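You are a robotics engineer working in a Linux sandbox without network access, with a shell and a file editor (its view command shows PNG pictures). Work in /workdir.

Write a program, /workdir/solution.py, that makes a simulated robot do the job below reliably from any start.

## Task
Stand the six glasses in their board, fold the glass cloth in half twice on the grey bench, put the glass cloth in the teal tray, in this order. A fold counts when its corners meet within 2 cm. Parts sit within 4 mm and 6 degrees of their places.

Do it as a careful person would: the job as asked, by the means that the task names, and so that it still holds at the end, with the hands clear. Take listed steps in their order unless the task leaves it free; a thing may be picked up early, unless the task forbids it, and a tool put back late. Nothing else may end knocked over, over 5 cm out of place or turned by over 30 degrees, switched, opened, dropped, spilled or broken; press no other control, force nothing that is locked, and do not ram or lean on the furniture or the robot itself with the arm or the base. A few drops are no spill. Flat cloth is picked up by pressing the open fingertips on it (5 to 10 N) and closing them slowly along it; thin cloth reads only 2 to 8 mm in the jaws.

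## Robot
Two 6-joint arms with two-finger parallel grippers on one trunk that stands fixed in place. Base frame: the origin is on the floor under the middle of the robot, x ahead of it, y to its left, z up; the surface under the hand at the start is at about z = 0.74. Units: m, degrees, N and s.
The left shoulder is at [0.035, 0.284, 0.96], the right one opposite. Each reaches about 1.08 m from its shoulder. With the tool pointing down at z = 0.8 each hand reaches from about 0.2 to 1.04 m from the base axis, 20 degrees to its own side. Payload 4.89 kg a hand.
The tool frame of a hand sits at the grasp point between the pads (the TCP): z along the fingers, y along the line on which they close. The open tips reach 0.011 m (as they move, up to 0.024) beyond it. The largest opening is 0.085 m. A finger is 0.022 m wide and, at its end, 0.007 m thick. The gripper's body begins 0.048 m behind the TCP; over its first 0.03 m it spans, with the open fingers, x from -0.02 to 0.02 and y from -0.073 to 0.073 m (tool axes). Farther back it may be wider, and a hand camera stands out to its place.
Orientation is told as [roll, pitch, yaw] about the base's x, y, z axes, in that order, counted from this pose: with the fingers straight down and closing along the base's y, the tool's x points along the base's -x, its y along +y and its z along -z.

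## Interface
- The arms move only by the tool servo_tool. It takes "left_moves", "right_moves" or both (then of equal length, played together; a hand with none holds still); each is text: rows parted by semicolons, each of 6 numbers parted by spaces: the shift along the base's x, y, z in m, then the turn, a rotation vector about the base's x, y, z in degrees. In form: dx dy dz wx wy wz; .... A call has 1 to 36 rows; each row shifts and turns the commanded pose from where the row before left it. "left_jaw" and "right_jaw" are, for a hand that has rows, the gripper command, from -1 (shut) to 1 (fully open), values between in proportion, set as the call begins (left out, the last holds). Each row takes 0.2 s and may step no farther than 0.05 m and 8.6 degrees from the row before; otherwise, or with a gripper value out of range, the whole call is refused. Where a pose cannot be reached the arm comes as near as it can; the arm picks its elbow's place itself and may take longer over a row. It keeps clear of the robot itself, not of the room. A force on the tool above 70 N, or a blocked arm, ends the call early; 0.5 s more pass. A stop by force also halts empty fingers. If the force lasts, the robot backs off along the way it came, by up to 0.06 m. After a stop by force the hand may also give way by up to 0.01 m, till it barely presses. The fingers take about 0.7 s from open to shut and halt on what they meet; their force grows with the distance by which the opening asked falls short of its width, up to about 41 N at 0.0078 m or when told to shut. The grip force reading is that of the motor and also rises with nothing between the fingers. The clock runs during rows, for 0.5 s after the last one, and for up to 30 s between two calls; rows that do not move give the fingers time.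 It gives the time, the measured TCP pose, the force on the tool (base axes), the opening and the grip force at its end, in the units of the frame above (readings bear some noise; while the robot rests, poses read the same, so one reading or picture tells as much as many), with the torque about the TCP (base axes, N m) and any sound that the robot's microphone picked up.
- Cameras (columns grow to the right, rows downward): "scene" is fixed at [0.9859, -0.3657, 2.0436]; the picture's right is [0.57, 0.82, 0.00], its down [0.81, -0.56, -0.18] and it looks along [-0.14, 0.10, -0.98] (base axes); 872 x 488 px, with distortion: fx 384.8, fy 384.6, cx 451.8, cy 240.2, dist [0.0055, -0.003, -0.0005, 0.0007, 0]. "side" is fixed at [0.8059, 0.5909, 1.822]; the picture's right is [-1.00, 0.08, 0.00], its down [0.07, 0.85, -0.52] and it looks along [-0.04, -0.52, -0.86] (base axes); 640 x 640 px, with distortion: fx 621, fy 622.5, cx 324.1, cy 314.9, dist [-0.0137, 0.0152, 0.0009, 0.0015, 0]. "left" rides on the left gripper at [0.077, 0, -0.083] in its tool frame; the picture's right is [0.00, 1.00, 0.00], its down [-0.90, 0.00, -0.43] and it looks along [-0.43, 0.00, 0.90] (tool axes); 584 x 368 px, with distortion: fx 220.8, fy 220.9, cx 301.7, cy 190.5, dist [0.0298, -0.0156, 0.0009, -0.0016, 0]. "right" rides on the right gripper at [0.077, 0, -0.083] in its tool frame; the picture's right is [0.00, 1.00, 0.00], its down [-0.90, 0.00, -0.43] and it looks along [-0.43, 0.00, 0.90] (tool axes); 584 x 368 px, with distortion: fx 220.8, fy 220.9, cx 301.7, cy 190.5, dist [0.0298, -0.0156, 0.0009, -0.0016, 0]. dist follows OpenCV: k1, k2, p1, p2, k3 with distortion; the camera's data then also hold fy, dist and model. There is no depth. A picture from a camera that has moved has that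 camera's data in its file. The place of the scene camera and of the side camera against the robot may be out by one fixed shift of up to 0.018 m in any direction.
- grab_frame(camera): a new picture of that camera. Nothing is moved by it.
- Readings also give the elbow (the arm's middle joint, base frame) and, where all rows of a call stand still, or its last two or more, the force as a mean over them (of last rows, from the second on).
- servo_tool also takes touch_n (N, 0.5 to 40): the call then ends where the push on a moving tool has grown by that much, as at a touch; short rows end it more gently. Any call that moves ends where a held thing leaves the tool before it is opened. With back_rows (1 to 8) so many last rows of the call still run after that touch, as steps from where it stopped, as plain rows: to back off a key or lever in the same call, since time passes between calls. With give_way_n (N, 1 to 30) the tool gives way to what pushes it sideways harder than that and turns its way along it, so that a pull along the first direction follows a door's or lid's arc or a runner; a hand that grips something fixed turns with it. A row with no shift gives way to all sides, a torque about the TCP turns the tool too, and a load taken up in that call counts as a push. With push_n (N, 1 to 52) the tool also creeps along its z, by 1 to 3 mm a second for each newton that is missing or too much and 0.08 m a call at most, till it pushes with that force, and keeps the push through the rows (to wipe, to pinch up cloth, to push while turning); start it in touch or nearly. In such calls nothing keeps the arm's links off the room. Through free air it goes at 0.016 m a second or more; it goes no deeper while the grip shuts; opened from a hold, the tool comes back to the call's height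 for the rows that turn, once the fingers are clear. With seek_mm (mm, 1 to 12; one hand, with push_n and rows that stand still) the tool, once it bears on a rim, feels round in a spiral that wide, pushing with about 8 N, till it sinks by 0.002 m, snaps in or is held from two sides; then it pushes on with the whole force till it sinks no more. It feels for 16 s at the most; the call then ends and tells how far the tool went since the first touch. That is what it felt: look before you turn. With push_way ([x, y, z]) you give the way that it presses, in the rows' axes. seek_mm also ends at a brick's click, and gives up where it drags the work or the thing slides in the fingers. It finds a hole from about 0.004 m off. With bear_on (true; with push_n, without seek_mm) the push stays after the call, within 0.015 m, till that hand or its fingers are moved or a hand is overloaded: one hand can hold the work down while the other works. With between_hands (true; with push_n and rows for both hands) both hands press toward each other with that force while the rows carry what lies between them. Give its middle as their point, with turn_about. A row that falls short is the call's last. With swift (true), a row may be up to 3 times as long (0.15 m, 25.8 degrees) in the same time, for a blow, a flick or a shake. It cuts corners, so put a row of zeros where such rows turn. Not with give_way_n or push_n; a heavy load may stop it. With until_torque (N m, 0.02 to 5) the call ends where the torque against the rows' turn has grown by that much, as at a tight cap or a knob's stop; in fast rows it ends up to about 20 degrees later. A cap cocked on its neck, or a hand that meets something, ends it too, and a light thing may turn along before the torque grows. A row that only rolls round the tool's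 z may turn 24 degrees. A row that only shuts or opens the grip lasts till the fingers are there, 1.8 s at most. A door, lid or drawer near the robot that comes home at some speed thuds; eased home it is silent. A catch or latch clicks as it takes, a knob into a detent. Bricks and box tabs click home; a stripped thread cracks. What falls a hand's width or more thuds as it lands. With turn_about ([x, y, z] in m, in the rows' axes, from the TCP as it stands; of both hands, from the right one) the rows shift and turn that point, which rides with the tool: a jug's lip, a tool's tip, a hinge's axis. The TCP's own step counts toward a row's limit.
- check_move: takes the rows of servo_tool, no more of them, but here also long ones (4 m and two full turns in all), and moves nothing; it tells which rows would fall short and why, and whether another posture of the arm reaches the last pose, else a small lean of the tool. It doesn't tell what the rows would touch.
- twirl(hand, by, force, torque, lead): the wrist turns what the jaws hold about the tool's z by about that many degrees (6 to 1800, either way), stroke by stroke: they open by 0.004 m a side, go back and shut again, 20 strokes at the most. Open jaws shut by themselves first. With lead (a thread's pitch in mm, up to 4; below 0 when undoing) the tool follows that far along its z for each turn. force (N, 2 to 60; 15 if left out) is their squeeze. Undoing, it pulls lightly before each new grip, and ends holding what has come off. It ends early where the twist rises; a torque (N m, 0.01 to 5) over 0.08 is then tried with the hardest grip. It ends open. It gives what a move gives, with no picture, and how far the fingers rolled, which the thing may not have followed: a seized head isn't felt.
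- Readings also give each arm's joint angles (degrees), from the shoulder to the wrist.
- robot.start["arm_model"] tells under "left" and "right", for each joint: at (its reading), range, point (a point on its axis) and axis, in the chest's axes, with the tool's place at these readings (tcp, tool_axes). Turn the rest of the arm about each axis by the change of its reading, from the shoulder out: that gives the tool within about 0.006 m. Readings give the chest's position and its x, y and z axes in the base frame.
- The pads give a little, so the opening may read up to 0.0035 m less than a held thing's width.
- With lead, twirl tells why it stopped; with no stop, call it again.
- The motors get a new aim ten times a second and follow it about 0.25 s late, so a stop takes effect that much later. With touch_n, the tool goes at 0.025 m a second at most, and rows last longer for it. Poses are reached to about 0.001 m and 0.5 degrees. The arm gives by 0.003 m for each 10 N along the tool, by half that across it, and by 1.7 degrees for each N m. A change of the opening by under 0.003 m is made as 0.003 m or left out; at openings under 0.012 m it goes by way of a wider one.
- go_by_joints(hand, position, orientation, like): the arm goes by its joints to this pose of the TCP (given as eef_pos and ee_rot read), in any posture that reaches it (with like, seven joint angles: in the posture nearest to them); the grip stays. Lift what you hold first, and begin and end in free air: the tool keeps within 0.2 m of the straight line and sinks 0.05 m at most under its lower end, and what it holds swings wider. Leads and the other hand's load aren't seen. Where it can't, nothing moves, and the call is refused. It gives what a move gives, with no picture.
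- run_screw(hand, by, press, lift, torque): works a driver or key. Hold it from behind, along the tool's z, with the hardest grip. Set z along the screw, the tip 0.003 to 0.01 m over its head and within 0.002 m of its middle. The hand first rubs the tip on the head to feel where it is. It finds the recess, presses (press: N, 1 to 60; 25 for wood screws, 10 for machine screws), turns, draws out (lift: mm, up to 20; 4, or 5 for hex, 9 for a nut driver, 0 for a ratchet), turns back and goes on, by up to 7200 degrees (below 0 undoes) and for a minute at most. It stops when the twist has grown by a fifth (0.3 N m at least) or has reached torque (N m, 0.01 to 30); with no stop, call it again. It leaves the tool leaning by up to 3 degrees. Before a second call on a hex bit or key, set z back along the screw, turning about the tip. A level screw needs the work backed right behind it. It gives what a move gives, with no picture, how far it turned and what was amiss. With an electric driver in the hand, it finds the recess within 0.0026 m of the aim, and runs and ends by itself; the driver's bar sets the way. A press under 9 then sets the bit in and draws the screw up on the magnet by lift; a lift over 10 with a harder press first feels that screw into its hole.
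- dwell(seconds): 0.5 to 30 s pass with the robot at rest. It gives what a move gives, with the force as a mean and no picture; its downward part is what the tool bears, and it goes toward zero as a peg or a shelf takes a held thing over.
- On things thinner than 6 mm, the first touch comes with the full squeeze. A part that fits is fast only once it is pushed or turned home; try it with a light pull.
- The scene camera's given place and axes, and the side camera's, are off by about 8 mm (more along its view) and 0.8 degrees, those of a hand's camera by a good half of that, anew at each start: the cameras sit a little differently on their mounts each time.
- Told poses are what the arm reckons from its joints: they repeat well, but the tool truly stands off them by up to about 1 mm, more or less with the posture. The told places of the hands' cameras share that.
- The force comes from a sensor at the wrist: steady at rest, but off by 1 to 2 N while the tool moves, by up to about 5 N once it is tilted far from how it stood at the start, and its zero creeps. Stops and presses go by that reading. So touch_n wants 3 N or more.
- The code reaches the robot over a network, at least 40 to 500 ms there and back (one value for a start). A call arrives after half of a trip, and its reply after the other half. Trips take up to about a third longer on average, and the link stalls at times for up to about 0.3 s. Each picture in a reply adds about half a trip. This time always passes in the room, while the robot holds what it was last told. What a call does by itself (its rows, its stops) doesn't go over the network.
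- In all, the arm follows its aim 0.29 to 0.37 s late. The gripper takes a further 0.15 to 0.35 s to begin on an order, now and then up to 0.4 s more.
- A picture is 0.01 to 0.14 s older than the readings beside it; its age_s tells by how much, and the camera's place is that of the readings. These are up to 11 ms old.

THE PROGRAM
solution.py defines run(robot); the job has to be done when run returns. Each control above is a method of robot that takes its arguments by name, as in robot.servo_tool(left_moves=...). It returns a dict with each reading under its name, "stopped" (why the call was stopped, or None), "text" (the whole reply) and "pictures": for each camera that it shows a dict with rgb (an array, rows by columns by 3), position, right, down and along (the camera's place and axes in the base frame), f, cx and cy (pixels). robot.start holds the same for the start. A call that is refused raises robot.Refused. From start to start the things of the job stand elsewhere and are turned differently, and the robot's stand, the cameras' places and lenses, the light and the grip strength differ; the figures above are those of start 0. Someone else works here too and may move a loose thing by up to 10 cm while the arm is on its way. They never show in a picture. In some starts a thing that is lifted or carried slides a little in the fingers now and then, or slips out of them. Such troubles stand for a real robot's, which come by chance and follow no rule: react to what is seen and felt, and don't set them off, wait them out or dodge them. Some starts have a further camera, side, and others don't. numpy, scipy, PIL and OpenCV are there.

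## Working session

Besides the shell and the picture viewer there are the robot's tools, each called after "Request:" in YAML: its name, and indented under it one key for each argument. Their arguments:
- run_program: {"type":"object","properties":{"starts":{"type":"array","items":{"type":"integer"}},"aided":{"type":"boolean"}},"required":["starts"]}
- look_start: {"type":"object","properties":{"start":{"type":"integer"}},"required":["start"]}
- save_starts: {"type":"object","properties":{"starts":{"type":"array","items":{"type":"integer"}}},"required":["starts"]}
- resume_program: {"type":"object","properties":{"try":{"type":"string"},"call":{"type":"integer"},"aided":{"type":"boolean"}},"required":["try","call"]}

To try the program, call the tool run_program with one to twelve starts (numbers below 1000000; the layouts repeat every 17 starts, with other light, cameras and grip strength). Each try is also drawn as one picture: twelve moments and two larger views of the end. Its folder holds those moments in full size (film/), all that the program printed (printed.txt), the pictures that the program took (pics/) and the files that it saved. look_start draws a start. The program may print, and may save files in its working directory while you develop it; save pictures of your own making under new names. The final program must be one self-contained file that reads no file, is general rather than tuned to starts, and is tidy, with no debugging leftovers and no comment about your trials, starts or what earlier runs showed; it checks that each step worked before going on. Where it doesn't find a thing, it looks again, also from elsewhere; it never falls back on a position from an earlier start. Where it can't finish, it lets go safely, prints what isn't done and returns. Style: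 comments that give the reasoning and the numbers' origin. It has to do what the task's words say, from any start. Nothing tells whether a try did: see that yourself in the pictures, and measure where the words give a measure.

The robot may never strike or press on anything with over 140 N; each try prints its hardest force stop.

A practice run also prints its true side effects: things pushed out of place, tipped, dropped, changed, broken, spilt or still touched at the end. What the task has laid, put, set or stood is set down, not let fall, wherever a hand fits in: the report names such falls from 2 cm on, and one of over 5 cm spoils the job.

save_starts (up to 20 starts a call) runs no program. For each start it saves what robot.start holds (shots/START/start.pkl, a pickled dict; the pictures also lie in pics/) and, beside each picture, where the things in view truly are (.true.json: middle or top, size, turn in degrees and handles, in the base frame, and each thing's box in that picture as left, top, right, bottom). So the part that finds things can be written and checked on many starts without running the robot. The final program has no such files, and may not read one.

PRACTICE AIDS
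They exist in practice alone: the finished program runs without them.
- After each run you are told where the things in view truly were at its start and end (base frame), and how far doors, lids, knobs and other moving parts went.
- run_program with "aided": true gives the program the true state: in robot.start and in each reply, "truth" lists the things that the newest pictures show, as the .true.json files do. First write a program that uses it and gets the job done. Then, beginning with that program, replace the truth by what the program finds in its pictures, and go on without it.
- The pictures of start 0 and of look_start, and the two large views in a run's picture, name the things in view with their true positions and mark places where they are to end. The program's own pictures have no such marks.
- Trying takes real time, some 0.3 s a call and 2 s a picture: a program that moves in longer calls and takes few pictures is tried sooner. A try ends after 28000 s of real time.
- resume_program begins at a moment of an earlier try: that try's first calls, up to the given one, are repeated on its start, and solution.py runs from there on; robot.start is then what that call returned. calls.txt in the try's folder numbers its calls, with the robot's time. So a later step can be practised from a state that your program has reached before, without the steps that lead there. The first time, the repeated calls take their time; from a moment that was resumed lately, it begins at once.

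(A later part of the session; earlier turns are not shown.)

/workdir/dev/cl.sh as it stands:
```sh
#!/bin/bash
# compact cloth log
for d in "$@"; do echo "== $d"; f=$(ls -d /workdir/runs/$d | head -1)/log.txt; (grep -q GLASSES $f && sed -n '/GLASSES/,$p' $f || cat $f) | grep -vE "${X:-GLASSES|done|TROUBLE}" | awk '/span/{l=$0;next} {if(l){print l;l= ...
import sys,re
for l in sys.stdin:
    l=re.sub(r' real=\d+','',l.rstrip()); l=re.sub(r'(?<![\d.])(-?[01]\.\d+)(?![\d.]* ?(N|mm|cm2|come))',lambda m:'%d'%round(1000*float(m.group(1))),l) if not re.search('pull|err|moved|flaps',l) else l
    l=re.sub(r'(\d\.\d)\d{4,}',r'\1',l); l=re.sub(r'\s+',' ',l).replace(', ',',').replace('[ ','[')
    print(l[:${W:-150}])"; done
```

Request:
run_program:
  starts: [86,88,89,90,91,93,94,96,98,99,100,101]
  aided: true

```text
start 86: the program ran to its end; ended at 830 s after 404 calls; force stops 0; side effects: none; picture: runs/063_start86/film.png
truly, at the start (base frame, m): tasting board middle [0.835, 0.023, 0.75], turned -95.0 degrees; tasting glass middle [0.5, 0.268, 0.77], turned -143.0 degrees; tasting glass middle [0.587, 0.037, 0.77], turned 98.0 degrees; tasting glass middle [0.764, 0.247, 0.77], turned 125.0 degrees; tasting glass middle [0.544, 0.368, 0.77], turned 25.0 degrees; tasting glass middle [0.661, 0.151, 0.77], turned 177.0 degrees; tasting glass middle [0.784, 0.344, 0.77], turned 136.0 degrees; glass cloth middle [0.636, -0.231, 0.761], its own corners [[0.627, -0.133, 0.755], [0.708, -0.169, 0.742], [0.681, -0.213, 0.808], [0.557, -0.341, 0.741]], 24% lying open; grey bench top [0.78, -0.15, 0.74], turned -90.0 degrees; linen tray top [0.743, -0.47, 0.744], turned -89.0 degrees; teal tray middle [0.743, -0.47, 0.752], turned -89.0 degrees
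truly, at the end (base frame, m): tasting board middle [0.835, 0.023, 0.75], turned -95.0 degrees; tasting glass middle [0.804, 0.026, 0.776], turned -142.0 degrees; tasting glass middle [0.798, -0.037, 0.776], turned 98.0 degrees; tasting glass middle [0.867, 0.02, 0.776], turned 140.0 degrees; tasting glass middle [0.809, 0.089, 0.776], turned 25.0 degrees; tasting glass middle [0.862, -0.044, 0.776], turned 176.0 degrees; tasting glass middle [0.873, 0.083, 0.776], turned 136.0 degrees; glass cloth middle [0.546, -0.25, 0.763], its own corners [[0.493, -0.302, 0.758], [0.614, -0.143, 0.741], [0.5, -0.32, 0.748], [0.525, -0.38, 0.742]], 21% lying open; grey bench top [0.78, -0.15, 0.74], turned -90.0 degrees; linen tray top [0.743, -0.47, 0.744], turned -89.0 degrees
!mishap stopped in row 16 (right hand): the held thing left the tool
!mishap stopped in row 3 (left hand): the held thing left the tool; 
Stopped: out of dev time
Not done: fold the cloth twice and lay it in the tray; see that the glasses still stand in the board
done 404 830.1

start 88: the program ran to its end; ended at 893 s after 431 calls; force stops 1, the hardest at 95 N; side effects: none; picture: runs/063_start88/film.png
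truly, at the start (base frame, m): tasting board middle [0.916, 0.388, 0.75], turned 165.0 degrees; tasting glass middle [0.629, 0.261, 0.77], turned -47.0 degrees; tasting glass middle [0.908, 0.244, 0.77], turned 74.0 degrees; tasting glass middle [0.832, 0.11, 0.77], turned -156.0 degrees; tasting glass middle [0.706, 0.118, 0.77], turned -37.0 degrees; tasting glass middle [0.707, 0.328, 0.77], turned 107.0 degrees; tasting glass middle [0.69, 0.443, 0.77], turned 165.0 degrees; glass cloth middle [0.832, -0.083, 0.76], its own corners [[0.799, 0.018, 0.756], [0.896, -0.015, 0.742], [0.862, -0.078, 0.783], [0.759, -0.196, 0.742]], 27% lying open; grey bench top [0.88, -0.05, 0.74], turned -90.0 degrees; linen tray top [0.854, -0.368, 0.744], turned -69.0 degrees; teal tray middle [0.854, -0.368, 0.752], turned -69.0 degrees
truly, at the end (base frame, m): tasting board middle [0.916, 0.388, 0.75], turned 165.0 degrees; tasting glass middle [0.863, 0.436, 0.776], turned -47.0 degrees; tasting glass middle [0.986, 0.403, 0.776], turned 75.0 degrees; tasting glass middle [0.909, 0.357, 0.776], turned -156.0 degrees; tasting glass middle [0.847, 0.374, 0.776], turned -37.0 degrees; tasting glass middle [0.97, 0.341, 0.776], turned 107.0 degrees; tasting glass middle [0.924, 0.419, 0.776], turned 165.0 degrees; glass cloth middle [0.679, 0.002, 0.758], its own corners [[0.715, 0.203, 0.744], [0.775, -0.013, 0.741], [0.658, -0.16, 0.741], [0.713, -0.003, 0.741]], 25% lying open; grey bench top [0.88, -0.05, 0.74], turned -90.0 degrees; linen tray top [0.854, -0.368, 0.744], turned -69.0 degrees
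!mishap stopped in row 11 (left hand): the held thing left the tool;
!mishap stopped in row 8 (left hand): the held thing left the tool; 
!mishap stopped in row 7 (right hand): the held thing left the tool;
!mishap stopped in row 10 (right hand): the held thing left the tool
!mishap stopped in row 11 (right hand): the force on the tool passed
!mishap the hands do not hold the corners that they should
Stopped: out of dev time
Not done: fold the cloth twice and lay it in the tray; see that the glasses still stand in the board
done 431 892.9

start 89: the program ran to its end; ended at 814 s after 420 calls; force stops 0; side effects: none; picture: runs/063_start89/film.png
truly, at the start (base frame, m): tasting board middle [0.838, 0.305, 0.75], turned -98.0 degrees; tasting glass middle [0.586, 0.304, 0.77], turned 46.0 degrees; tasting glass middle [0.591, 0.197, 0.77], turned -105.0 degrees; tasting glass middle [0.646, 0.047, 0.77], turned -151.0 degrees; tasting glass middle [0.681, 0.407, 0.77], turned 93.0 degrees; tasting glass middle [0.683, 0.308, 0.77], turned -146.0 degrees; tasting glass middle [0.69, 0.129, 0.77], turned 54.0 degrees; glass cloth middle [0.743, -0.121, 0.761], its own corners [[0.756, -0.017, 0.757], [0.821, -0.086, 0.742], [0.796, -0.139, 0.777], [0.582, -0.183, 0.742]], 27% lying open; grey bench top [0.88, -0.05, 0.74], turned -90.0 degrees; linen tray top [0.81, -0.441, 0.744], turned -73.0 degrees; teal tray middle [0.81, -0.441, 0.752], turned -73.0 degrees
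truly, at the end (base frame, m): tasting board middle [0.838, 0.305, 0.75], turned -98.0 degrees; tasting glass middle [0.807, 0.31, 0.776], turned 46.0 degrees; tasting glass middle [0.799, 0.247, 0.776], turned -109.0 degrees; tasting glass middle [0.817, 0.373, 0.776], turned -151.0 degrees; tasting glass middle [0.88, 0.364, 0.776], turned 92.0 degrees; tasting glass middle [0.871, 0.3, 0.776], turned -147.0 degrees; tasting glass middle [0.861, 0.238, 0.776], turned 54.0 degrees; glass cloth middle [0.709, -0.051, 0.754], its own corners [[0.734, -0.024, 0.741], [0.665, -0.054, 0.741], [0.679, 0.155, 0.741], [0.715, 0.04, 0.741]], 26% lying open; grey bench top [0.88, -0.05, 0.74], turned -90.0 degrees; linen tray top [0.81, -0.441, 0.744], turned -73.0 degrees
!mishap stopped in row 16 (right hand): the held thing left the tool
!mishap stopped in row 10 (left hand): the held thing left the tool;
!mishap the hands do not hold the corners that they should
!mishap stopped in row 9 (right hand): the held thing left the tool;
!mishap stopped in row 10 (right hand): the held thing left the tool
Stopped: out of dev time
Not done: fold the cloth twice and lay it in the tray; see that the glasses still stand in the board
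done 420 814.1

start 90: the program ran to its end; ended at 955 s after 401 calls; force stops 1, the hardest at 70 N; side effects: none; picture: runs/063_start90/film.png
truly, at the start (base frame, m): tasting board middle [0.835, 0.333, 0.75], turned -116.0 degrees; tasting glass middle [0.576, 0.397, 0.77], turned -102.0 degrees; tasting glass middle [0.811, 0.048, 0.77], turned 12.0 degrees; tasting glass middle [0.544, 0.223, 0.77], turned 3.0 degrees; tasting glass middle [0.559, 0.308, 0.77], turned -167.0 degrees; tasting glass middle [0.663, 0.265, 0.77], turned 31.0 degrees; tasting glass middle [0.637, 0.118, 0.77], turned 179.0 degrees; glass cloth middle [0.748, -0.069, 0.761], its own corners [[0.79, 0.032, 0.752], [0.822, -0.057, 0.742], [0.776, -0.072, 0.796], [0.632, -0.12, 0.741]], 24% lying open; grey bench top [0.83, -0.1, 0.74], turned -90.0 degrees; linen tray top [0.813, -0.443, 0.744], turned -93.0 degrees
truly, at the end (base frame, m): tasting board middle [0.835, 0.333, 0.75], turned -116.0 degrees; tasting glass middle [0.835, 0.404, 0.776], turned -104.0 degrees; tasting glass middle [0.864, 0.318, 0.776], turned 12.0 degrees; tasting glass middle [0.779, 0.29, 0.776], turned 3.0 degrees; tasting glass middle [0.808, 0.347, 0.776], turned -167.0 degrees; tasting glass middle [0.892, 0.376, 0.776], turned 31.0 degrees; tasting glass middle [0.836, 0.262, 0.776], turned 178.0 degrees; glass cloth middle [0.654, -0.011, 0.754], its own corners [[0.613, -0.09, 0.741], [0.675, -0.032, 0.741], [0.597, 0.182, 0.747], [0.612, 0.016, 0.741]], 27% lying open; grey bench top [0.83, -0.1, 0.74], turned -90.0 degrees; linen tray top [0.813, -0.443, 0.744], turned -93.0 degrees
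!mishap stopped in row 13 (right hand): the held thing left the tool
!mishap stopped in row 14 (left hand): the held thing left the tool;
!mishap stopped in row 11 (right hand): the held thing left the tool
Stopped: out of dev time
Not done: fold the cloth twice and lay it in the tray; see that the glasses still stand in the board
done 401 954.5

start 91: the program ran to its end; ended at 903 s after 472 calls; force stops 1, the hardest at 70 N; side effects: none; picture: runs/063_start91/film.png
truly, at the start (base frame, m): tasting board middle [0.811, 0.241, 0.75], turned 75.0 degrees; tasting glass middle [0.653, 0.187, 0.77], turned -9.0 degrees; tasting glass middle [0.509, 0.193, 0.77], turned 164.0 degrees; tasting glass middle [0.494, 0.325, 0.77], turned -158.0 degrees; tasting glass middle [0.538, 0.423, 0.77], turned 93.0 degrees; tasting glass middle [0.619, 0.421, 0.77], turned 130.0 degrees; tasting glass middle [0.665, 0.047, 0.77], turned -128.0 degrees; glass cloth middle [0.655, -0.153, 0.76], its own corners [[0.635, -0.05, 0.754], [0.726, -0.095, 0.742], [0.684, -0.134, 0.787], [0.541, -0.268, 0.749]], 26% lying open; grey bench top [0.78, -0.1, 0.74], turned -90.0 degrees; linen tray top [0.651, -0.414, 0.744], turned -103.0 degrees; teal tray middle [0.651, -0.414, 0.752], turned -103.0 degrees
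truly, at the end (base frame, m): tasting board middle [0.811, 0.241, 0.75], turned 75.0 degrees; tasting glass middle [0.842, 0.233, 0.776], turned -3.0 degrees; tasting glass middle [0.782, 0.25, 0.776], turned 163.0 degrees; tasting glass middle [0.765, 0.189, 0.776], turned -158.0 degrees; tasting glass middle [0.798, 0.312, 0.776], turned 92.0 degrees; tasting glass middle [0.859, 0.294, 0.776], turned 130.0 degrees; tasting glass middle [0.825, 0.171, 0.776], turned -128.0 degrees; glass cloth middle [0.596, 0.052, 0.759], its own corners [[0.628, 0.051, 0.769], [0.579, 0.239, 0.753], [0.517, -0.039, 0.741], [0.631, 0.079, 0.741]], 29% lying open; grey bench top [0.78, -0.1, 0.74], turned -90.0 degrees; linen tray top [0.947, -0.18, 0.744], turned 51.0 degrees
!mishap stopped in row 13 (right hand): the held thing left the tool
!mishap stopped in row 14 (left hand): the held thing left the tool;
!mishap stopped in row 10 (right hand): the held thing left the tool
!mishap stopped in row 8 (right hand): the force on the tool passed 
!mishap stopped in row 14 (right hand): the held thing left the tool
Stopped: out of dev time
Not done: fold the cloth twice and lay it in the tray; see that the glasses still stand in the board
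done 472 903.4

start 93: the program ran to its end; ended at 489 s after 201 calls; force stops 0; side effects: none; picture: runs/063_start93/film.png
truly, at the start (base frame, m): tasting board middle [1.088, 0.204, 0.75], turned 81.0 degrees; tasting glass middle [0.725, 0.057, 0.77], turned 22.0 degrees; tasting glass middle [0.771, 0.211, 0.77], turned -41.0 degrees; tasting glass middle [0.94, 0.311, 0.77], turned -54.0 degrees; tasting glass middle [0.709, 0.341, 0.77], turned 93.0 degrees; tasting glass middle [0.847, 0.316, 0.77], turned -154.0 degrees; tasting glass middle [0.667, 0.15, 0.77], turned 0.0 degrees; glass cloth middle [0.778, -0.061, 0.76], its own corners [[0.795, 0.048, 0.744], [0.844, -0.031, 0.741], [0.831, -0.075, 0.784], [0.607, -0.096, 0.741]], 26% lying open; grey bench top [0.93, -0.05, 0.74], turned -90.0 degrees; linen tray top [0.819, -0.345, 0.744], turned -91.0 degrees; teal tray middle [0.819, -0.345, 0.752], turned -91.0 degrees
truly, at the end (base frame, m): tasting board middle [1.058, 0.212, 0.75], turned 83.0 degrees; tasting glass middle [0.794, 0.157, 0.77], turned 13.0 degrees; tasting glass middle [1.034, 0.28, 0.776], turned -42.0 degrees; tasting glass middle [1.025, 0.216, 0.776], turned -54.0 degrees; tasting glass middle [0.709, 0.341, 0.77], turned 93.0 degrees; tasting glass middle [1.019, 0.153, 0.776], turned -154.0 degrees; tasting glass middle [0.667, 0.15, 0.77], turned 0.0 degrees; glass cloth middle [0.778, -0.061, 0.76], its own corners [[0.795, 0.048, 0.744], [0.844, -0.031, 0.741], [0.831, -0.075, 0.784], [0.607, -0.096, 0.741]], 26% lying open; grey bench top [0.93, -0.05, 0.74], turned -90.0 degrees; linen tray top [0.819, -0.345, 0.744], turned -91.0 degrees
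Stopped: only 3 of the six glasses stand in the board
Not done: stand the six glasses in the board; fold the cloth twice and lay it in the tray; see that the glasses still stand in the board
done 201 488.5

start 94: the program ran to its end; ended at 906 s after 431 calls; force stops 0; side effects: none; picture: runs/063_start94/film.png
truly, at the start (base frame, m): tasting board middle [0.954, 0.17, 0.75], turned -10.0 degrees; tasting glass middle [0.629, -0.028, 0.77], turned -60.0 degrees; tasting glass middle [0.565, 0.27, 0.77], turned -62.0 degrees; tasting glass middle [0.796, 0.238, 0.77], turned -148.0 degrees; tasting glass middle [0.644, 0.319, 0.77], turned 99.0 degrees; tasting glass middle [0.625, 0.057, 0.77], turned -147.0 degrees; tasting glass middle [0.765, 0.096, 0.77], turned 74.0 degrees; glass cloth middle [0.71, -0.119, 0.759], its own corners [[0.714, -0.016, 0.759], [0.785, -0.084, 0.742], [0.727, -0.115, 0.787], [0.61, -0.21, 0.741]], 26% lying open; grey bench top [0.83, -0.15, 0.74], turned -90.0 degrees; linen tray top [0.798, -0.503, 0.744], turned -67.0 degrees; teal tray middle [0.798, -0.503, 0.752], turned -67.0 degrees
truly, at the end (base frame, m): tasting board middle [0.954, 0.17, 0.75], turned -10.0 degrees; tasting glass middle [0.886, 0.149, 0.776], turned -59.0 degrees; tasting glass middle [0.897, 0.212, 0.776], turned -62.0 degrees; tasting glass middle [1.012, 0.128, 0.776], turned -148.0 degrees; tasting glass middle [0.96, 0.201, 0.776], turned 99.0 degrees; tasting glass middle [0.949, 0.139, 0.776], turned -147.0 degrees; tasting glass middle [1.023, 0.19, 0.776], turned 74.0 degrees; glass cloth middle [0.605, -0.252, 0.759], its own corners [[0.569, -0.367, 0.741], [0.551, -0.293, 0.741], [0.513, -0.097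, 0.743], [0.627, -0.23, 0.741]], 23% lying open; grey bench top [0.83, -0.15, 0.74], turned -90.0 degrees; linen tray top [0.798, -0.503, 0.744], turned -67.0 degrees
!mishap stopped in row 11 (left hand): the held thing left the tool;
!mishap stopped in row 12 (right hand): the held thing left the tool
!mishap stopped in row 4 (right hand): the held thing left the tool;
!mishap stopped in row 12 (left hand): the held thing left the tool;
Stopped: out of dev time
Not done: fold the cloth twice and lay it in the tray; see that the glasses still stand in the board
done 431 905.4

start 96: the program ran to its end; ended at 832 s after 423 calls; force stops 0; side effects: none; picture: runs/063_start96/film.png
truly, at the start (base frame, m): tasting board middle [0.918, 0.196, 0.75], turned 166.0 degrees; tasting glass middle [0.876, 0.495, 0.77], turned 108.0 degrees; tasting glass middle [0.693, 0.308, 0.77], turned -154.0 degrees; tasting glass middle [0.68, 0.193, 0.77], turned 78.0 degrees; tasting glass middle [0.696, 0.404, 0.77], turned 50.0 degrees; tasting glass middle [0.615, 0.529, 0.77], turned -95.0 degrees; tasting glass middle [0.917, 0.394, 0.77], turned -169.0 degrees; glass cloth middle [0.772, -0.035, 0.761], its own corners [[0.76, 0.072, 0.75], [0.822, 0.009, 0.741], [0.804, -0.022, 0.783], [0.684, -0.133, 0.741]], 24% lying open; grey bench top [0.88, 0.0, 0.74], turned -90.0 degrees; linen tray top [0.749, -0.398, 0.744], turned -99.0 degrees
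truly, at the end (base frame, m): tasting board middle [0.918, 0.196, 0.75], turned 166.0 degrees; tasting glass middle [0.988, 0.212, 0.776], turned 108.0 degrees; tasting glass middle [0.925, 0.227, 0.776], turned -153.0 degrees; tasting glass middle [0.91, 0.166, 0.776], turned 78.0 degrees; tasting glass middle [0.849, 0.181, 0.776], turned 51.0 degrees; tasting glass middle [0.864, 0.243, 0.776], turned -96.0 degrees; tasting glass middle [0.972, 0.15, 0.776], turned -169.0 degrees; glass cloth middle [0.904, -0.244, 0.757], its own corners [[0.702, -0.21, 0.755], [0.912, -0.189, 0.741], [0.963, -0.252, 0.758], [0.993, -0.227, 0.741]], 23% lying open; grey bench top [0.88, 0.0, 0.74], turned -90.0 degrees; linen tray top [0.749, -0.399, 0.744], turned -99.0 degrees
!mishap stopped in row 14 (right hand): the held thing left the tool
!mishap stopped in row 9 (right hand): the held thing left the tool;
!mishap stopped in row 7 (right hand): the held thing left the tool;
!mishap stopped in row 8 (right hand): the held thing left the tool;
!mishap stopped in row 8 (left hand): the held thing left the tool; 
Stopped: out of dev time
Not done: fold the cloth twice and lay it in the tray; see that the glasses still stand in the board
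done 423 832.0

start 98: the program ran to its end; ended at 814 s after 380 calls; force stops 1, the hardest at 70 N; side effects: none; picture: runs/063_start98/film.png
truly, at the start (base frame, m): tasting board middle [0.737, 0.31, 0.75], turned -180.0 degrees; tasting glass middle [0.53, 0.127, 0.77], turned 22.0 degrees; tasting glass middle [0.524, 0.303, 0.77], turned 49.0 degrees; tasting glass middle [0.538, 0.222, 0.77], turned -60.0 degrees; tasting glass middle [0.586, 0.404, 0.77], turned -4.0 degrees; tasting glass middle [0.487, 0.446, 0.77], turned 46.0 degrees; tasting glass middle [0.633, 0.189, 0.77], turned 57.0 degrees; glass cloth middle [0.656, 0.014, 0.76], its own corners [[0.661, 0.115, 0.752], [0.726, 0.056, 0.742], [0.669, 0.001, 0.787], [0.541, -0.053, 0.743]], 26% lying open; grey bench top [0.78, 0.0, 0.74], turned -90.0 degrees; linen tray top [0.773, -0.403, 0.744], turned -102.0 degrees; teal tray middle [0.773, -0.403, 0.752], turned -102.0 degrees
truly, at the end (base frame, m): tasting board middle [0.737, 0.31, 0.75], turned -180.0 degrees; tasting glass middle [0.674, 0.278, 0.776], turned 22.0 degrees; tasting glass middle [0.737, 0.343, 0.776], turned 49.0 degrees; tasting glass middle [0.738, 0.278, 0.776], turned -60.0 degrees; tasting glass middle [0.802, 0.343, 0.776], turned -4.0 degrees; tasting glass middle [0.674, 0.342, 0.776], turned 47.0 degrees; tasting glass middle [0.802, 0.279, 0.776], turned 57.0 degrees; glass cloth middle [0.57, -0.255, 0.759], its own corners [[0.522, -0.276, 0.744], [0.53, -0.168, 0.741], [0.595, -0.341, 0.741], [0.569, -0.387, 0.741]], 27% lying open; grey bench top [0.78, 0.0, 0.74], turned -90.0 degrees; linen tray top [0.773, -0.403, 0.744], turned -102.0 degrees
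!mishap stopped in row 13 (right hand): the held thing left the tool
!mishap stopped in row 9 (right hand): the held thing left the tool;
!mishap stopped in row 6 (right hand): the force on the tool passed 
!mishap stopped in row 8 (left hand): the held thing left the tool; 
Stopped: out of dev time
Not done: fold the cloth twice and lay it in the tray; see that the glasses still stand in the board
done 380 813.5

start 99: the program ran to its end; ended at 894 s after 413 calls; force stops 0; side effects: none; picture: runs/063_start99/film.png
truly, at the start (base frame, m): tasting board middle [0.876, 0.121, 0.75], turned -65.0 degrees; tasting glass middle [0.539, 0.299, 0.77], turned 95.0 degrees; tasting glass middle [0.644, 0.114, 0.77], turned -9.0 degrees; tasting glass middle [0.553, 0.135, 0.77], turned -4.0 degrees; tasting glass middle [0.574, 0.4, 0.77], turned 80.0 degrees; tasting glass middle [0.672, 0.49, 0.77], turned -162.0 degrees; tasting glass middle [0.715, 0.344, 0.77], turned -92.0 degrees; glass cloth middle [0.735, -0.101, 0.76], its own corners [[0.751, 0.002, 0.75], [0.813, -0.078, 0.742], [0.763, -0.105, 0.784], [0.615, -0.157, 0.741]], 25% lying open; grey bench top [0.83, -0.05, 0.74], turned -90.0 degrees; linen tray top [0.805, -0.474, 0.744], turned -93.0 degrees; teal tray middle [0.805, -0.474, 0.752], turned -93.0 degrees
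truly, at the end (base frame, m): tasting board middle [0.876, 0.121, 0.75], turned -65.0 degrees; tasting glass middle [0.847, 0.107, 0.776], turned 95.0 degrees; tasting glass middle [0.905, 0.134, 0.776], turned -10.0 degrees; tasting glass middle [0.874, 0.049, 0.776], turned -4.0 degrees; tasting glass middle [0.821, 0.165, 0.776], turned 80.0 degrees; tasting glass middle [0.879, 0.191, 0.776], turned -162.0 degrees; tasting glass middle [0.932, 0.076, 0.776], turned -92.0 degrees; glass cloth middle [0.658, 0.015, 0.757], its own corners [[0.648, 0.093, 0.741], [0.602, 0.138, 0.747], [0.633, -0.047, 0.741], [0.689, -0.054, 0.742]], 24% lying open; grey bench top [0.83, -0.05, 0.74], turned -90.0 degrees; linen tray top [0.805, -0.474, 0.744], turned -93.0 degrees
!mishap stopped in row 16 (right hand): the held thing left the tool
!mishap the cloth has moved
!mishap stopped in row 11 (right hand): the held thing left the tool
!mishap stopped in row 12 (right hand): the held thing left the tool
!mishap the hands do not hold the corners that they should
Stopped: out of dev time
Not done: fold the cloth twice and lay it in the tray; see that the glasses still stand in the board
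done 413 894.0

start 100: the program ran to its end; ended at 431 s after 171 calls; force stops 0; side effects: none; picture: runs/063_start100/film.png
truly, at the start (base frame, m): tasting board middle [1.043, 0.325, 0.75], turned -11.0 degrees; tasting glass middle [0.814, 0.331, 0.77], turned -97.0 degrees; tasting glass middle [0.658, 0.196, 0.77], turned 71.0 degrees; tasting glass middle [0.811, 0.542, 0.77], turned -35.0 degrees; tasting glass middle [0.723, 0.519, 0.77], turned 46.0 degrees; tasting glass middle [0.86, 0.452, 0.77], turned -24.0 degrees; tasting glass middle [0.705, 0.29, 0.77], turned -51.0 degrees; glass cloth middle [0.78, -0.032, 0.76], its own corners [[0.812, 0.062, 0.747], [0.846, -0.014, 0.741], [0.829, -0.044, 0.756], [0.61, -0.091, 0.741]], 27% lying open; grey bench top [0.93, 0.05, 0.74], turned -90.0 degrees; linen tray top [0.838, -0.274, 0.744], turned -97.0 degrees; teal tray middle [0.838, -0.274, 0.752], turned -97.0 degrees
truly, at the end (base frame, m): tasting board middle [1.043, 0.325, 0.75], turned -11.0 degrees; tasting glass middle [1.037, 0.294, 0.776], turned -97.0 degrees; tasting glass middle [0.658, 0.196, 0.77], turned 71.0 degrees; tasting glass middle [0.986, 0.368, 0.776], turned -35.0 degrees; tasting glass middle [0.723, 0.519, 0.77], turned 46.0 degrees; tasting glass middle [1.049, 0.356, 0.776], turned -27.0 degrees; tasting glass middle [0.975, 0.306, 0.776], turned -51.0 degrees; glass cloth middle [0.78, -0.032, 0.76], its own corners [[0.812, 0.062, 0.747], [0.846, -0.014, 0.741], [0.829, -0.044, 0.756], [0.61, -0.091, 0.741]], 27% lying open; grey bench top [0.93, 0.05, 0.74], turned -90.0 degrees; linen tray top [0.838, -0.274, 0.744], turned -97.0 degrees
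Stopped: only 4 of the six glasses stand in the board
Not done: stand the six glasses in the board; fold the cloth twice and lay it in the tray; see that the glasses still stand in the board
done 171 430.8

start 101: the program ran to its end; ended at 830 s after 370 calls; force stops 0; side effects: none; picture: runs/063_start101/film.png
truly, at the start (base frame, m): tasting board middle [0.9, 0.047, 0.75], turned 78.0 degrees; tasting glass middle [0.579, 0.269, 0.77], turned 174.0 degrees; tasting glass middle [0.638, 0.183, 0.77], turned 113.0 degrees; tasting glass middle [0.689, 0.097, 0.77], turned -173.0 degrees; tasting glass middle [0.887, 0.327, 0.77], turned 121.0 degrees; tasting glass middle [0.767, 0.125, 0.77], turned 70.0 degrees; tasting glass middle [0.651, -0.058, 0.77], turned 99.0 degrees; glass cloth middle [0.686, -0.209, 0.762], its own corners [[0.662, -0.109, 0.753], [0.755, -0.137, 0.742], [0.72, -0.196, 0.793], [0.595, -0.318, 0.741]], 25% lying open; grey bench top [0.88, -0.15, 0.74], turned -90.0 degrees; linen tray top [0.724, -0.484, 0.744], turned -90.0 degrees; teal tray middle [0.724, -0.484, 0.752], turned -90.0 degrees
truly, at the end (base frame, m): tasting board middle [0.9, 0.047, 0.75], turned 78.0 degrees; tasting glass middle [0.883, 0.116, 0.776], turned 174.0 degrees; tasting glass middle [0.87, 0.054, 0.776], turned 113.0 degrees; tasting glass middle [0.932, 0.041, 0.776], turned -173.0 degrees; tasting glass middle [0.946, 0.102, 0.776], turned 120.0 degrees; tasting glass middle [0.917, -0.023, 0.776], turned 70.0 degrees; tasting glass middle [0.856, -0.008, 0.776], turned 99.0 degrees; glass cloth middle [0.914, -0.35, 0.761], its own corners [[0.881, -0.261, 0.741], [0.975, -0.416, 0.741], [0.919, -0.322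, 0.742], [0.76, -0.278, 0.743]], 25% lying open; grey bench top [0.88, -0.15, 0.74], turned -90.0 degrees; linen tray top [0.724, -0.484, 0.744], turned -90.0 degrees; teal tray middle [0.724, -0.484, 0.752], turned -90.0 degrees
!mishap stopped in row 13 (right hand): the held thing left the tool
!mishap stopped in row 12 (left hand): the held thing left the tool;
!mishap stopped in row 10 (right hand): the held thing left the tool
!mishap stopped in row 11 (right hand): the held thing left the tool
Stopped: out of dev time
Not done: fold the cloth twice and lay it in the tray; see that the glasses still stand in the board
done 370 830.4
```

```bash
cd /workdir; export X='GLASSES|done|TROUBLE|moved\?|tray|flat\?'; W=135 bash dev/cl.sh 063_start86 063_start99
```

```text
== 063_start86
[121 t=209] found [[627,-133,755],[708,-169,742],[681,-213,808],[557,-341,741]] open 240 top 808
 corner [629 -164] -22
 pinch w35 ['2.7']
[132 t=237] tail [[898,-373,975],[819,-403,960],[740,-303,749],[667,-276,750]] open 170 top 987
 tail [667 -282] 110 length 190
[141 t=259] found [[918,-299,748],[820,-352,750],[743,-304,748],[667,-277,749]] open 180 top 807
 corner [697 -295] -27
 pinch w35 ['0']
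 pinch w41 ['7.1']
[158 t=298] tail [[614,-251,760],[668,-171,741],[819,-339,981],[861,-347,986]] open 220 top 986
 tail [616 -212] 144 length 265
[167 t=320] found [[614,-250,760],[668,-171,741],[817,-269,777],[870,-281,787]] open 230 top 791
 corner [642 -224] 3
 pinch w35 ['6.8']
[178 t=348] tail [[877,-363,941],[826,-351,923],[675,-270,745],[599,-224,763]] open 220 top 972
 tail [569 -273] 104 length 286
[187 t=370] found [[885,-300,746],[817,-308,757],[675,-270,745],[599,-224,762]] open 240 top 787
 corner [598 -266] -24
 pinch w35 ['9.5']
[198 t=398] tail [[595,-240,743],[548,-183,741],[914,-353,767],[861,-365,931]] open 280 top 974
 tail [547 -186] 103 length 338
 pinch w35 ['2.0']
 span 0.426 pull 1.6
[216 t=428] taut [[522,110,875],[542,214,1060],[537,-132,916],[538,-242,1046]] open 210 top 1085
 lane y -20 inside 50 room 45 slant 0
 [218 t=435.4] STOP stopped in row 16 (right hand): the held thing left the tool; the commanded pose is now th
!mishap stopped in row 16 (right hand): the held thing left the tool
 lane y -30 inside 60 room 98 slant 0
[233 t=465] found [[581,12,754],[586,182,741],[578,28,742],[625,-102,746]] open 290 top 792
 corner [581 -102] -15
 pinch w35 ['2.4']
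[244 t=496] tail [[780,-345,743],[619,-267,741],[688,-290,741],[851,-328,805]] open 220 top 971
 tail [620 -266] 94 length 239
[253 t=518] found [[770,-339,743],[623,-267,741],[697,-291,741],[860,-348,750]] open 240 top 806
 corner [656 -275] 32
 pinch w35 ['2.4']
[264 t=544] tail [[801,-299,741],[855,-364,945],[566,-329,742],[528,-173,750]] open 350 top 971
 tail [526 -174] 100 length 362
 pinch w35 ['2.0']
 span 0.468 pull 1.7
[284 t=578] taut [[560,-122,867],[542,-269,1055],[531,81,871],[528,217,1054]] open 190 top 1081
 lane y -30 inside 50 room 45 slant 0
[288 t=589] drawn [[605,-194,831],[552,-267,1045],[630,-49,742],[670,174,741]] open 140 top 1075
[293 t=598] partly gaps [-13 3 16]@[500 -305] [77 147 0]@[540 -143] open 170 top 819
[296 t=603] found gaps [-13 3 16]@[500 -305] [77 147 0]@[540 -143] open 170 top 819
 flaps [[[0.485,-0.217],[0.506,-0.352]],[[0.443,-0.289],[0.545,-0.142]]] [-0.98 0.95] 0.179 138.6
[305 t=615] found gaps [-13 3 16]@[500 -305] [77 147 0]@[540 -143] open 170 top 819
 corner [546 -192] -40
 pinch w35 ['4.8']
[316 t=647] tail [[798,-248,771],[878,-350,817],[869,-337,787],[840,-377,956]] open 130 top 988
 tail [947 -390] 68 length 111
[325 t=669] partly [[799,-246,754],[936,-298,746],[876,-325,741],[853,-339,741]] open 160 top 811
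[328 t=672] found [[799,-246,754],[936,-298,746],[876,-325,741],[853,-339,741]] open 160 top 811
 corner [938 -261] 33
 pinch w35 ['9.5']
[339 t=697] tail [[728,-343,741],[900,-369,935],[639,-260,743],[583,-157,742]] open 360 top 972
 tail [583 -159] 97 length 321
 pinch w35 ['2.0']
 span 0.401 pull 0.4
 [355 t=729.8] STOP stopped in row 3 (left hand): the held thing left the tool; the commanded pose is now the
!mishap stopped in row 3 (left hand): the held thing left the tool;
[364 t=743] found [[519,-257,756],[471,-196,741],[504,-248,744],[530,-120,741]] open 200 top 808
 corner [540 -160 ] -33
 pinch w35 ['2.4']
[375 t=770] tail [[623,-203,741],[537,-173,741],[831,-302,741],[866,-368,944]] open 320 top 971
 tail [536 -176] 107 length 352
 pinch w35 ['2.4']
 span 0.445 pull 2.0
[393 t=804] taut [[528,83,866],[541,220,1053],[543,-114,881],[542,-269,1053]] open 190 top 1081
 lane y -30 inside 50 room 45 slant 0
[397 t=815] drawn [[567,-4,755],[678,183,741],[553,-146,850],[545,-266,1044]] open 210 top 1071
 [398] ["left hand out of reach,approached as far as the arm can: row 1 (row 1: the arm can't take that pose from this posture; short b
[402 t=825] found [[493,-302,758],[614,-143,741],[500,-320,748],[525,-380,742]] open 210 top 818
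Stopped: out of dev time
== 063_start99
[129 t=243] found [[751,2,750],[813,-78,742],[763,-105,784],[615,-157,741]] open 250 top 797
 corner [746 -32] 44
 pinch w35 ['6.4']
[139 t=268] tail [[920,-346,940],[867,-341,803],[610,-261,744],[647,-322,741]] open 240 top 981
 tail [609 -264] 89 length 299
[148 t=289] found gaps [29 19 0]@[937 -279] [-37 62 3]@[647 -323] open 250 top 806
 corner [654 -278] 43
 pinch w35 ['2.1']
[159 t=316] tail [[605,-167,758],[641,-335,742],[919,-372,947],[869,-361,747]] open 290 top 968
 tail [604 -171] 54 length 340
 pinch w35 ['2.1']
 span 0.429 pull 2.2
[178 t=351] taut [[603,227,1091],[600,89,874],[603,-269,1052],[600,-119,866]] open 150 top 1091
 lane y 50 inside 50 room 13 slant 0
 [180 t=357.7] STOP stopped in row 16 (right hand): the held thing left the tool; the commanded pose is now th
!mishap stopped in row 16 (right hand): the held thing left the tool
 lane y -30 inside 60 room 73 slant 0
[195 t=393] found [[667,190,741],[659,62,741],[715,-64,741],[630,46,741]] open 180 top 809
 corner [711 -70] 31
!mishap the cloth has moved
[207 t=412] found [[667,190,741],[659,62,741],[715,-64,741],[630,46,741]] open 180 top 809
 corner [710 -70 ] 33
 pinch w35 ['3.2']
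[217 t=437] tail [[923,-264,746],[844,-253,741],[849,-344,893],[874,-362,741]] open 100 top 974
 tail [998 -369] 75 length 103
[226 t=458] partly [[928,-264,741],[851,-291,741],[839,-307,763],[875,-361,744]] open 140 top 799
[229 t=462] found [[928,-264,741],[851,-291,741],[839,-307,763],[875,-361,744]] open 140 top 799
 corner [958 -322] 28
 pinch w35 ['3.2']
[240 t=490] tail [[845,-328,882],[863,-240,777],[737,-175,751],[766,-257,760]] open 200 top 974
 tail [744 -178] 96 length 225
[249 t=510] partly [[843,-293,745],[880,-243,751],[738,-174,751],[765,-258,760]] open 230 top 796
[252 t=513] found [[843,-293,745],[880,-243,751],[738,-174,751],[765,-258,760]] open 230 top 796
 corner [754 -205] -7
 pinch w35 ['3.2']
[263 t=545] tail [[566,-160,748],[656,-254,742],[924,-363,959],[838,-339,741]] open 290 top 983
 tail [568 -165] 63 length 374
 pinch w35 ['1600']
 pinch w41 ['3.7']
 span 0.437 pull 1.6
[286 t=594] taut [[561,202,1079],[595,122,887],[601,-270,1070],[604,-103,881]] open 140 top 1092
 lane y 50 inside 50 room 12 slant 0
 [287 t=596.8] STOP stopped in row 11 (right hand): the held thing left the tool; the commanded pose is now th
!mishap stopped in row 11 (right hand): the held thing left the tool
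 lane y -30 inside 60 room 73 slant 0
[302 t=627] found [[609,218,755],[560,-10,741],[631,-15,741],[659,-1,741]] open 230 top 808
 corner [562 13] -28
 pinch w35 ['8.0']
[314 t=662] tail [[982,-295,741],[913,-339,922],[679,-238,741],[559,-304,748]] open 350 top 967
 tail [562 -303] 86 length 338
 pinch w35 ['3.7']
 span 0.428 pull 2.0
[332 t=699] taut [[590,-134,871],[632,-241,1036],[598,76,880],[606,227,1060]] open 170 top 1082
 lane y 50 inside 50 room 13 slant 0
 [334 t=705.2] STOP stopped in row 12 (right hand): the held thing left the tool; the commanded pose is now th
!mishap stopped in row 12 (right hand): the held thing left the tool
 lane y -30 inside 60 room 73 slant 0
[349 t=741] found [[657,-11,741],[627,-65,741],[711,55,741],[654,177,741]] open 260 top 811
 corner [566 -98 ] -0
 pinch w35 ['3.7']
[360 t=768] tail [[906,-310,808],[853,-302,938],[718,-189,751],[702,-212,748]] open 240 top 982
 tail [646 -318] 115 length 252
[369 t=792] found [[886,-309,741],[845,-261,741],[720,-188,749],[703,-211,746]] open 280 top 807
 corner [670 -314] -31
 pinch w35 ['2.1']
[380 t=821] tail gaps [-10 47 4]@[577 -272] [-1 2 27]@[978 -353] open 340 top 962
 tail [578 -270] 132 length 328
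 pinch w35 ['3.2']
 span 0.404 pull 1.9
[396 t=854] taut [[606,167,869],[580,170,1037],[600,-212,957],[595,-260,925]] open 140 top 1079
!mishap the hands do not hold the corners that they should
 lane y -30 inside 60 room 73 slant 0
[411 t=888] found [[648,93,741],[602,138,747],[633,-47,741],[689,-54,742]] open 240 top 800
Stopped: out of dev time
```

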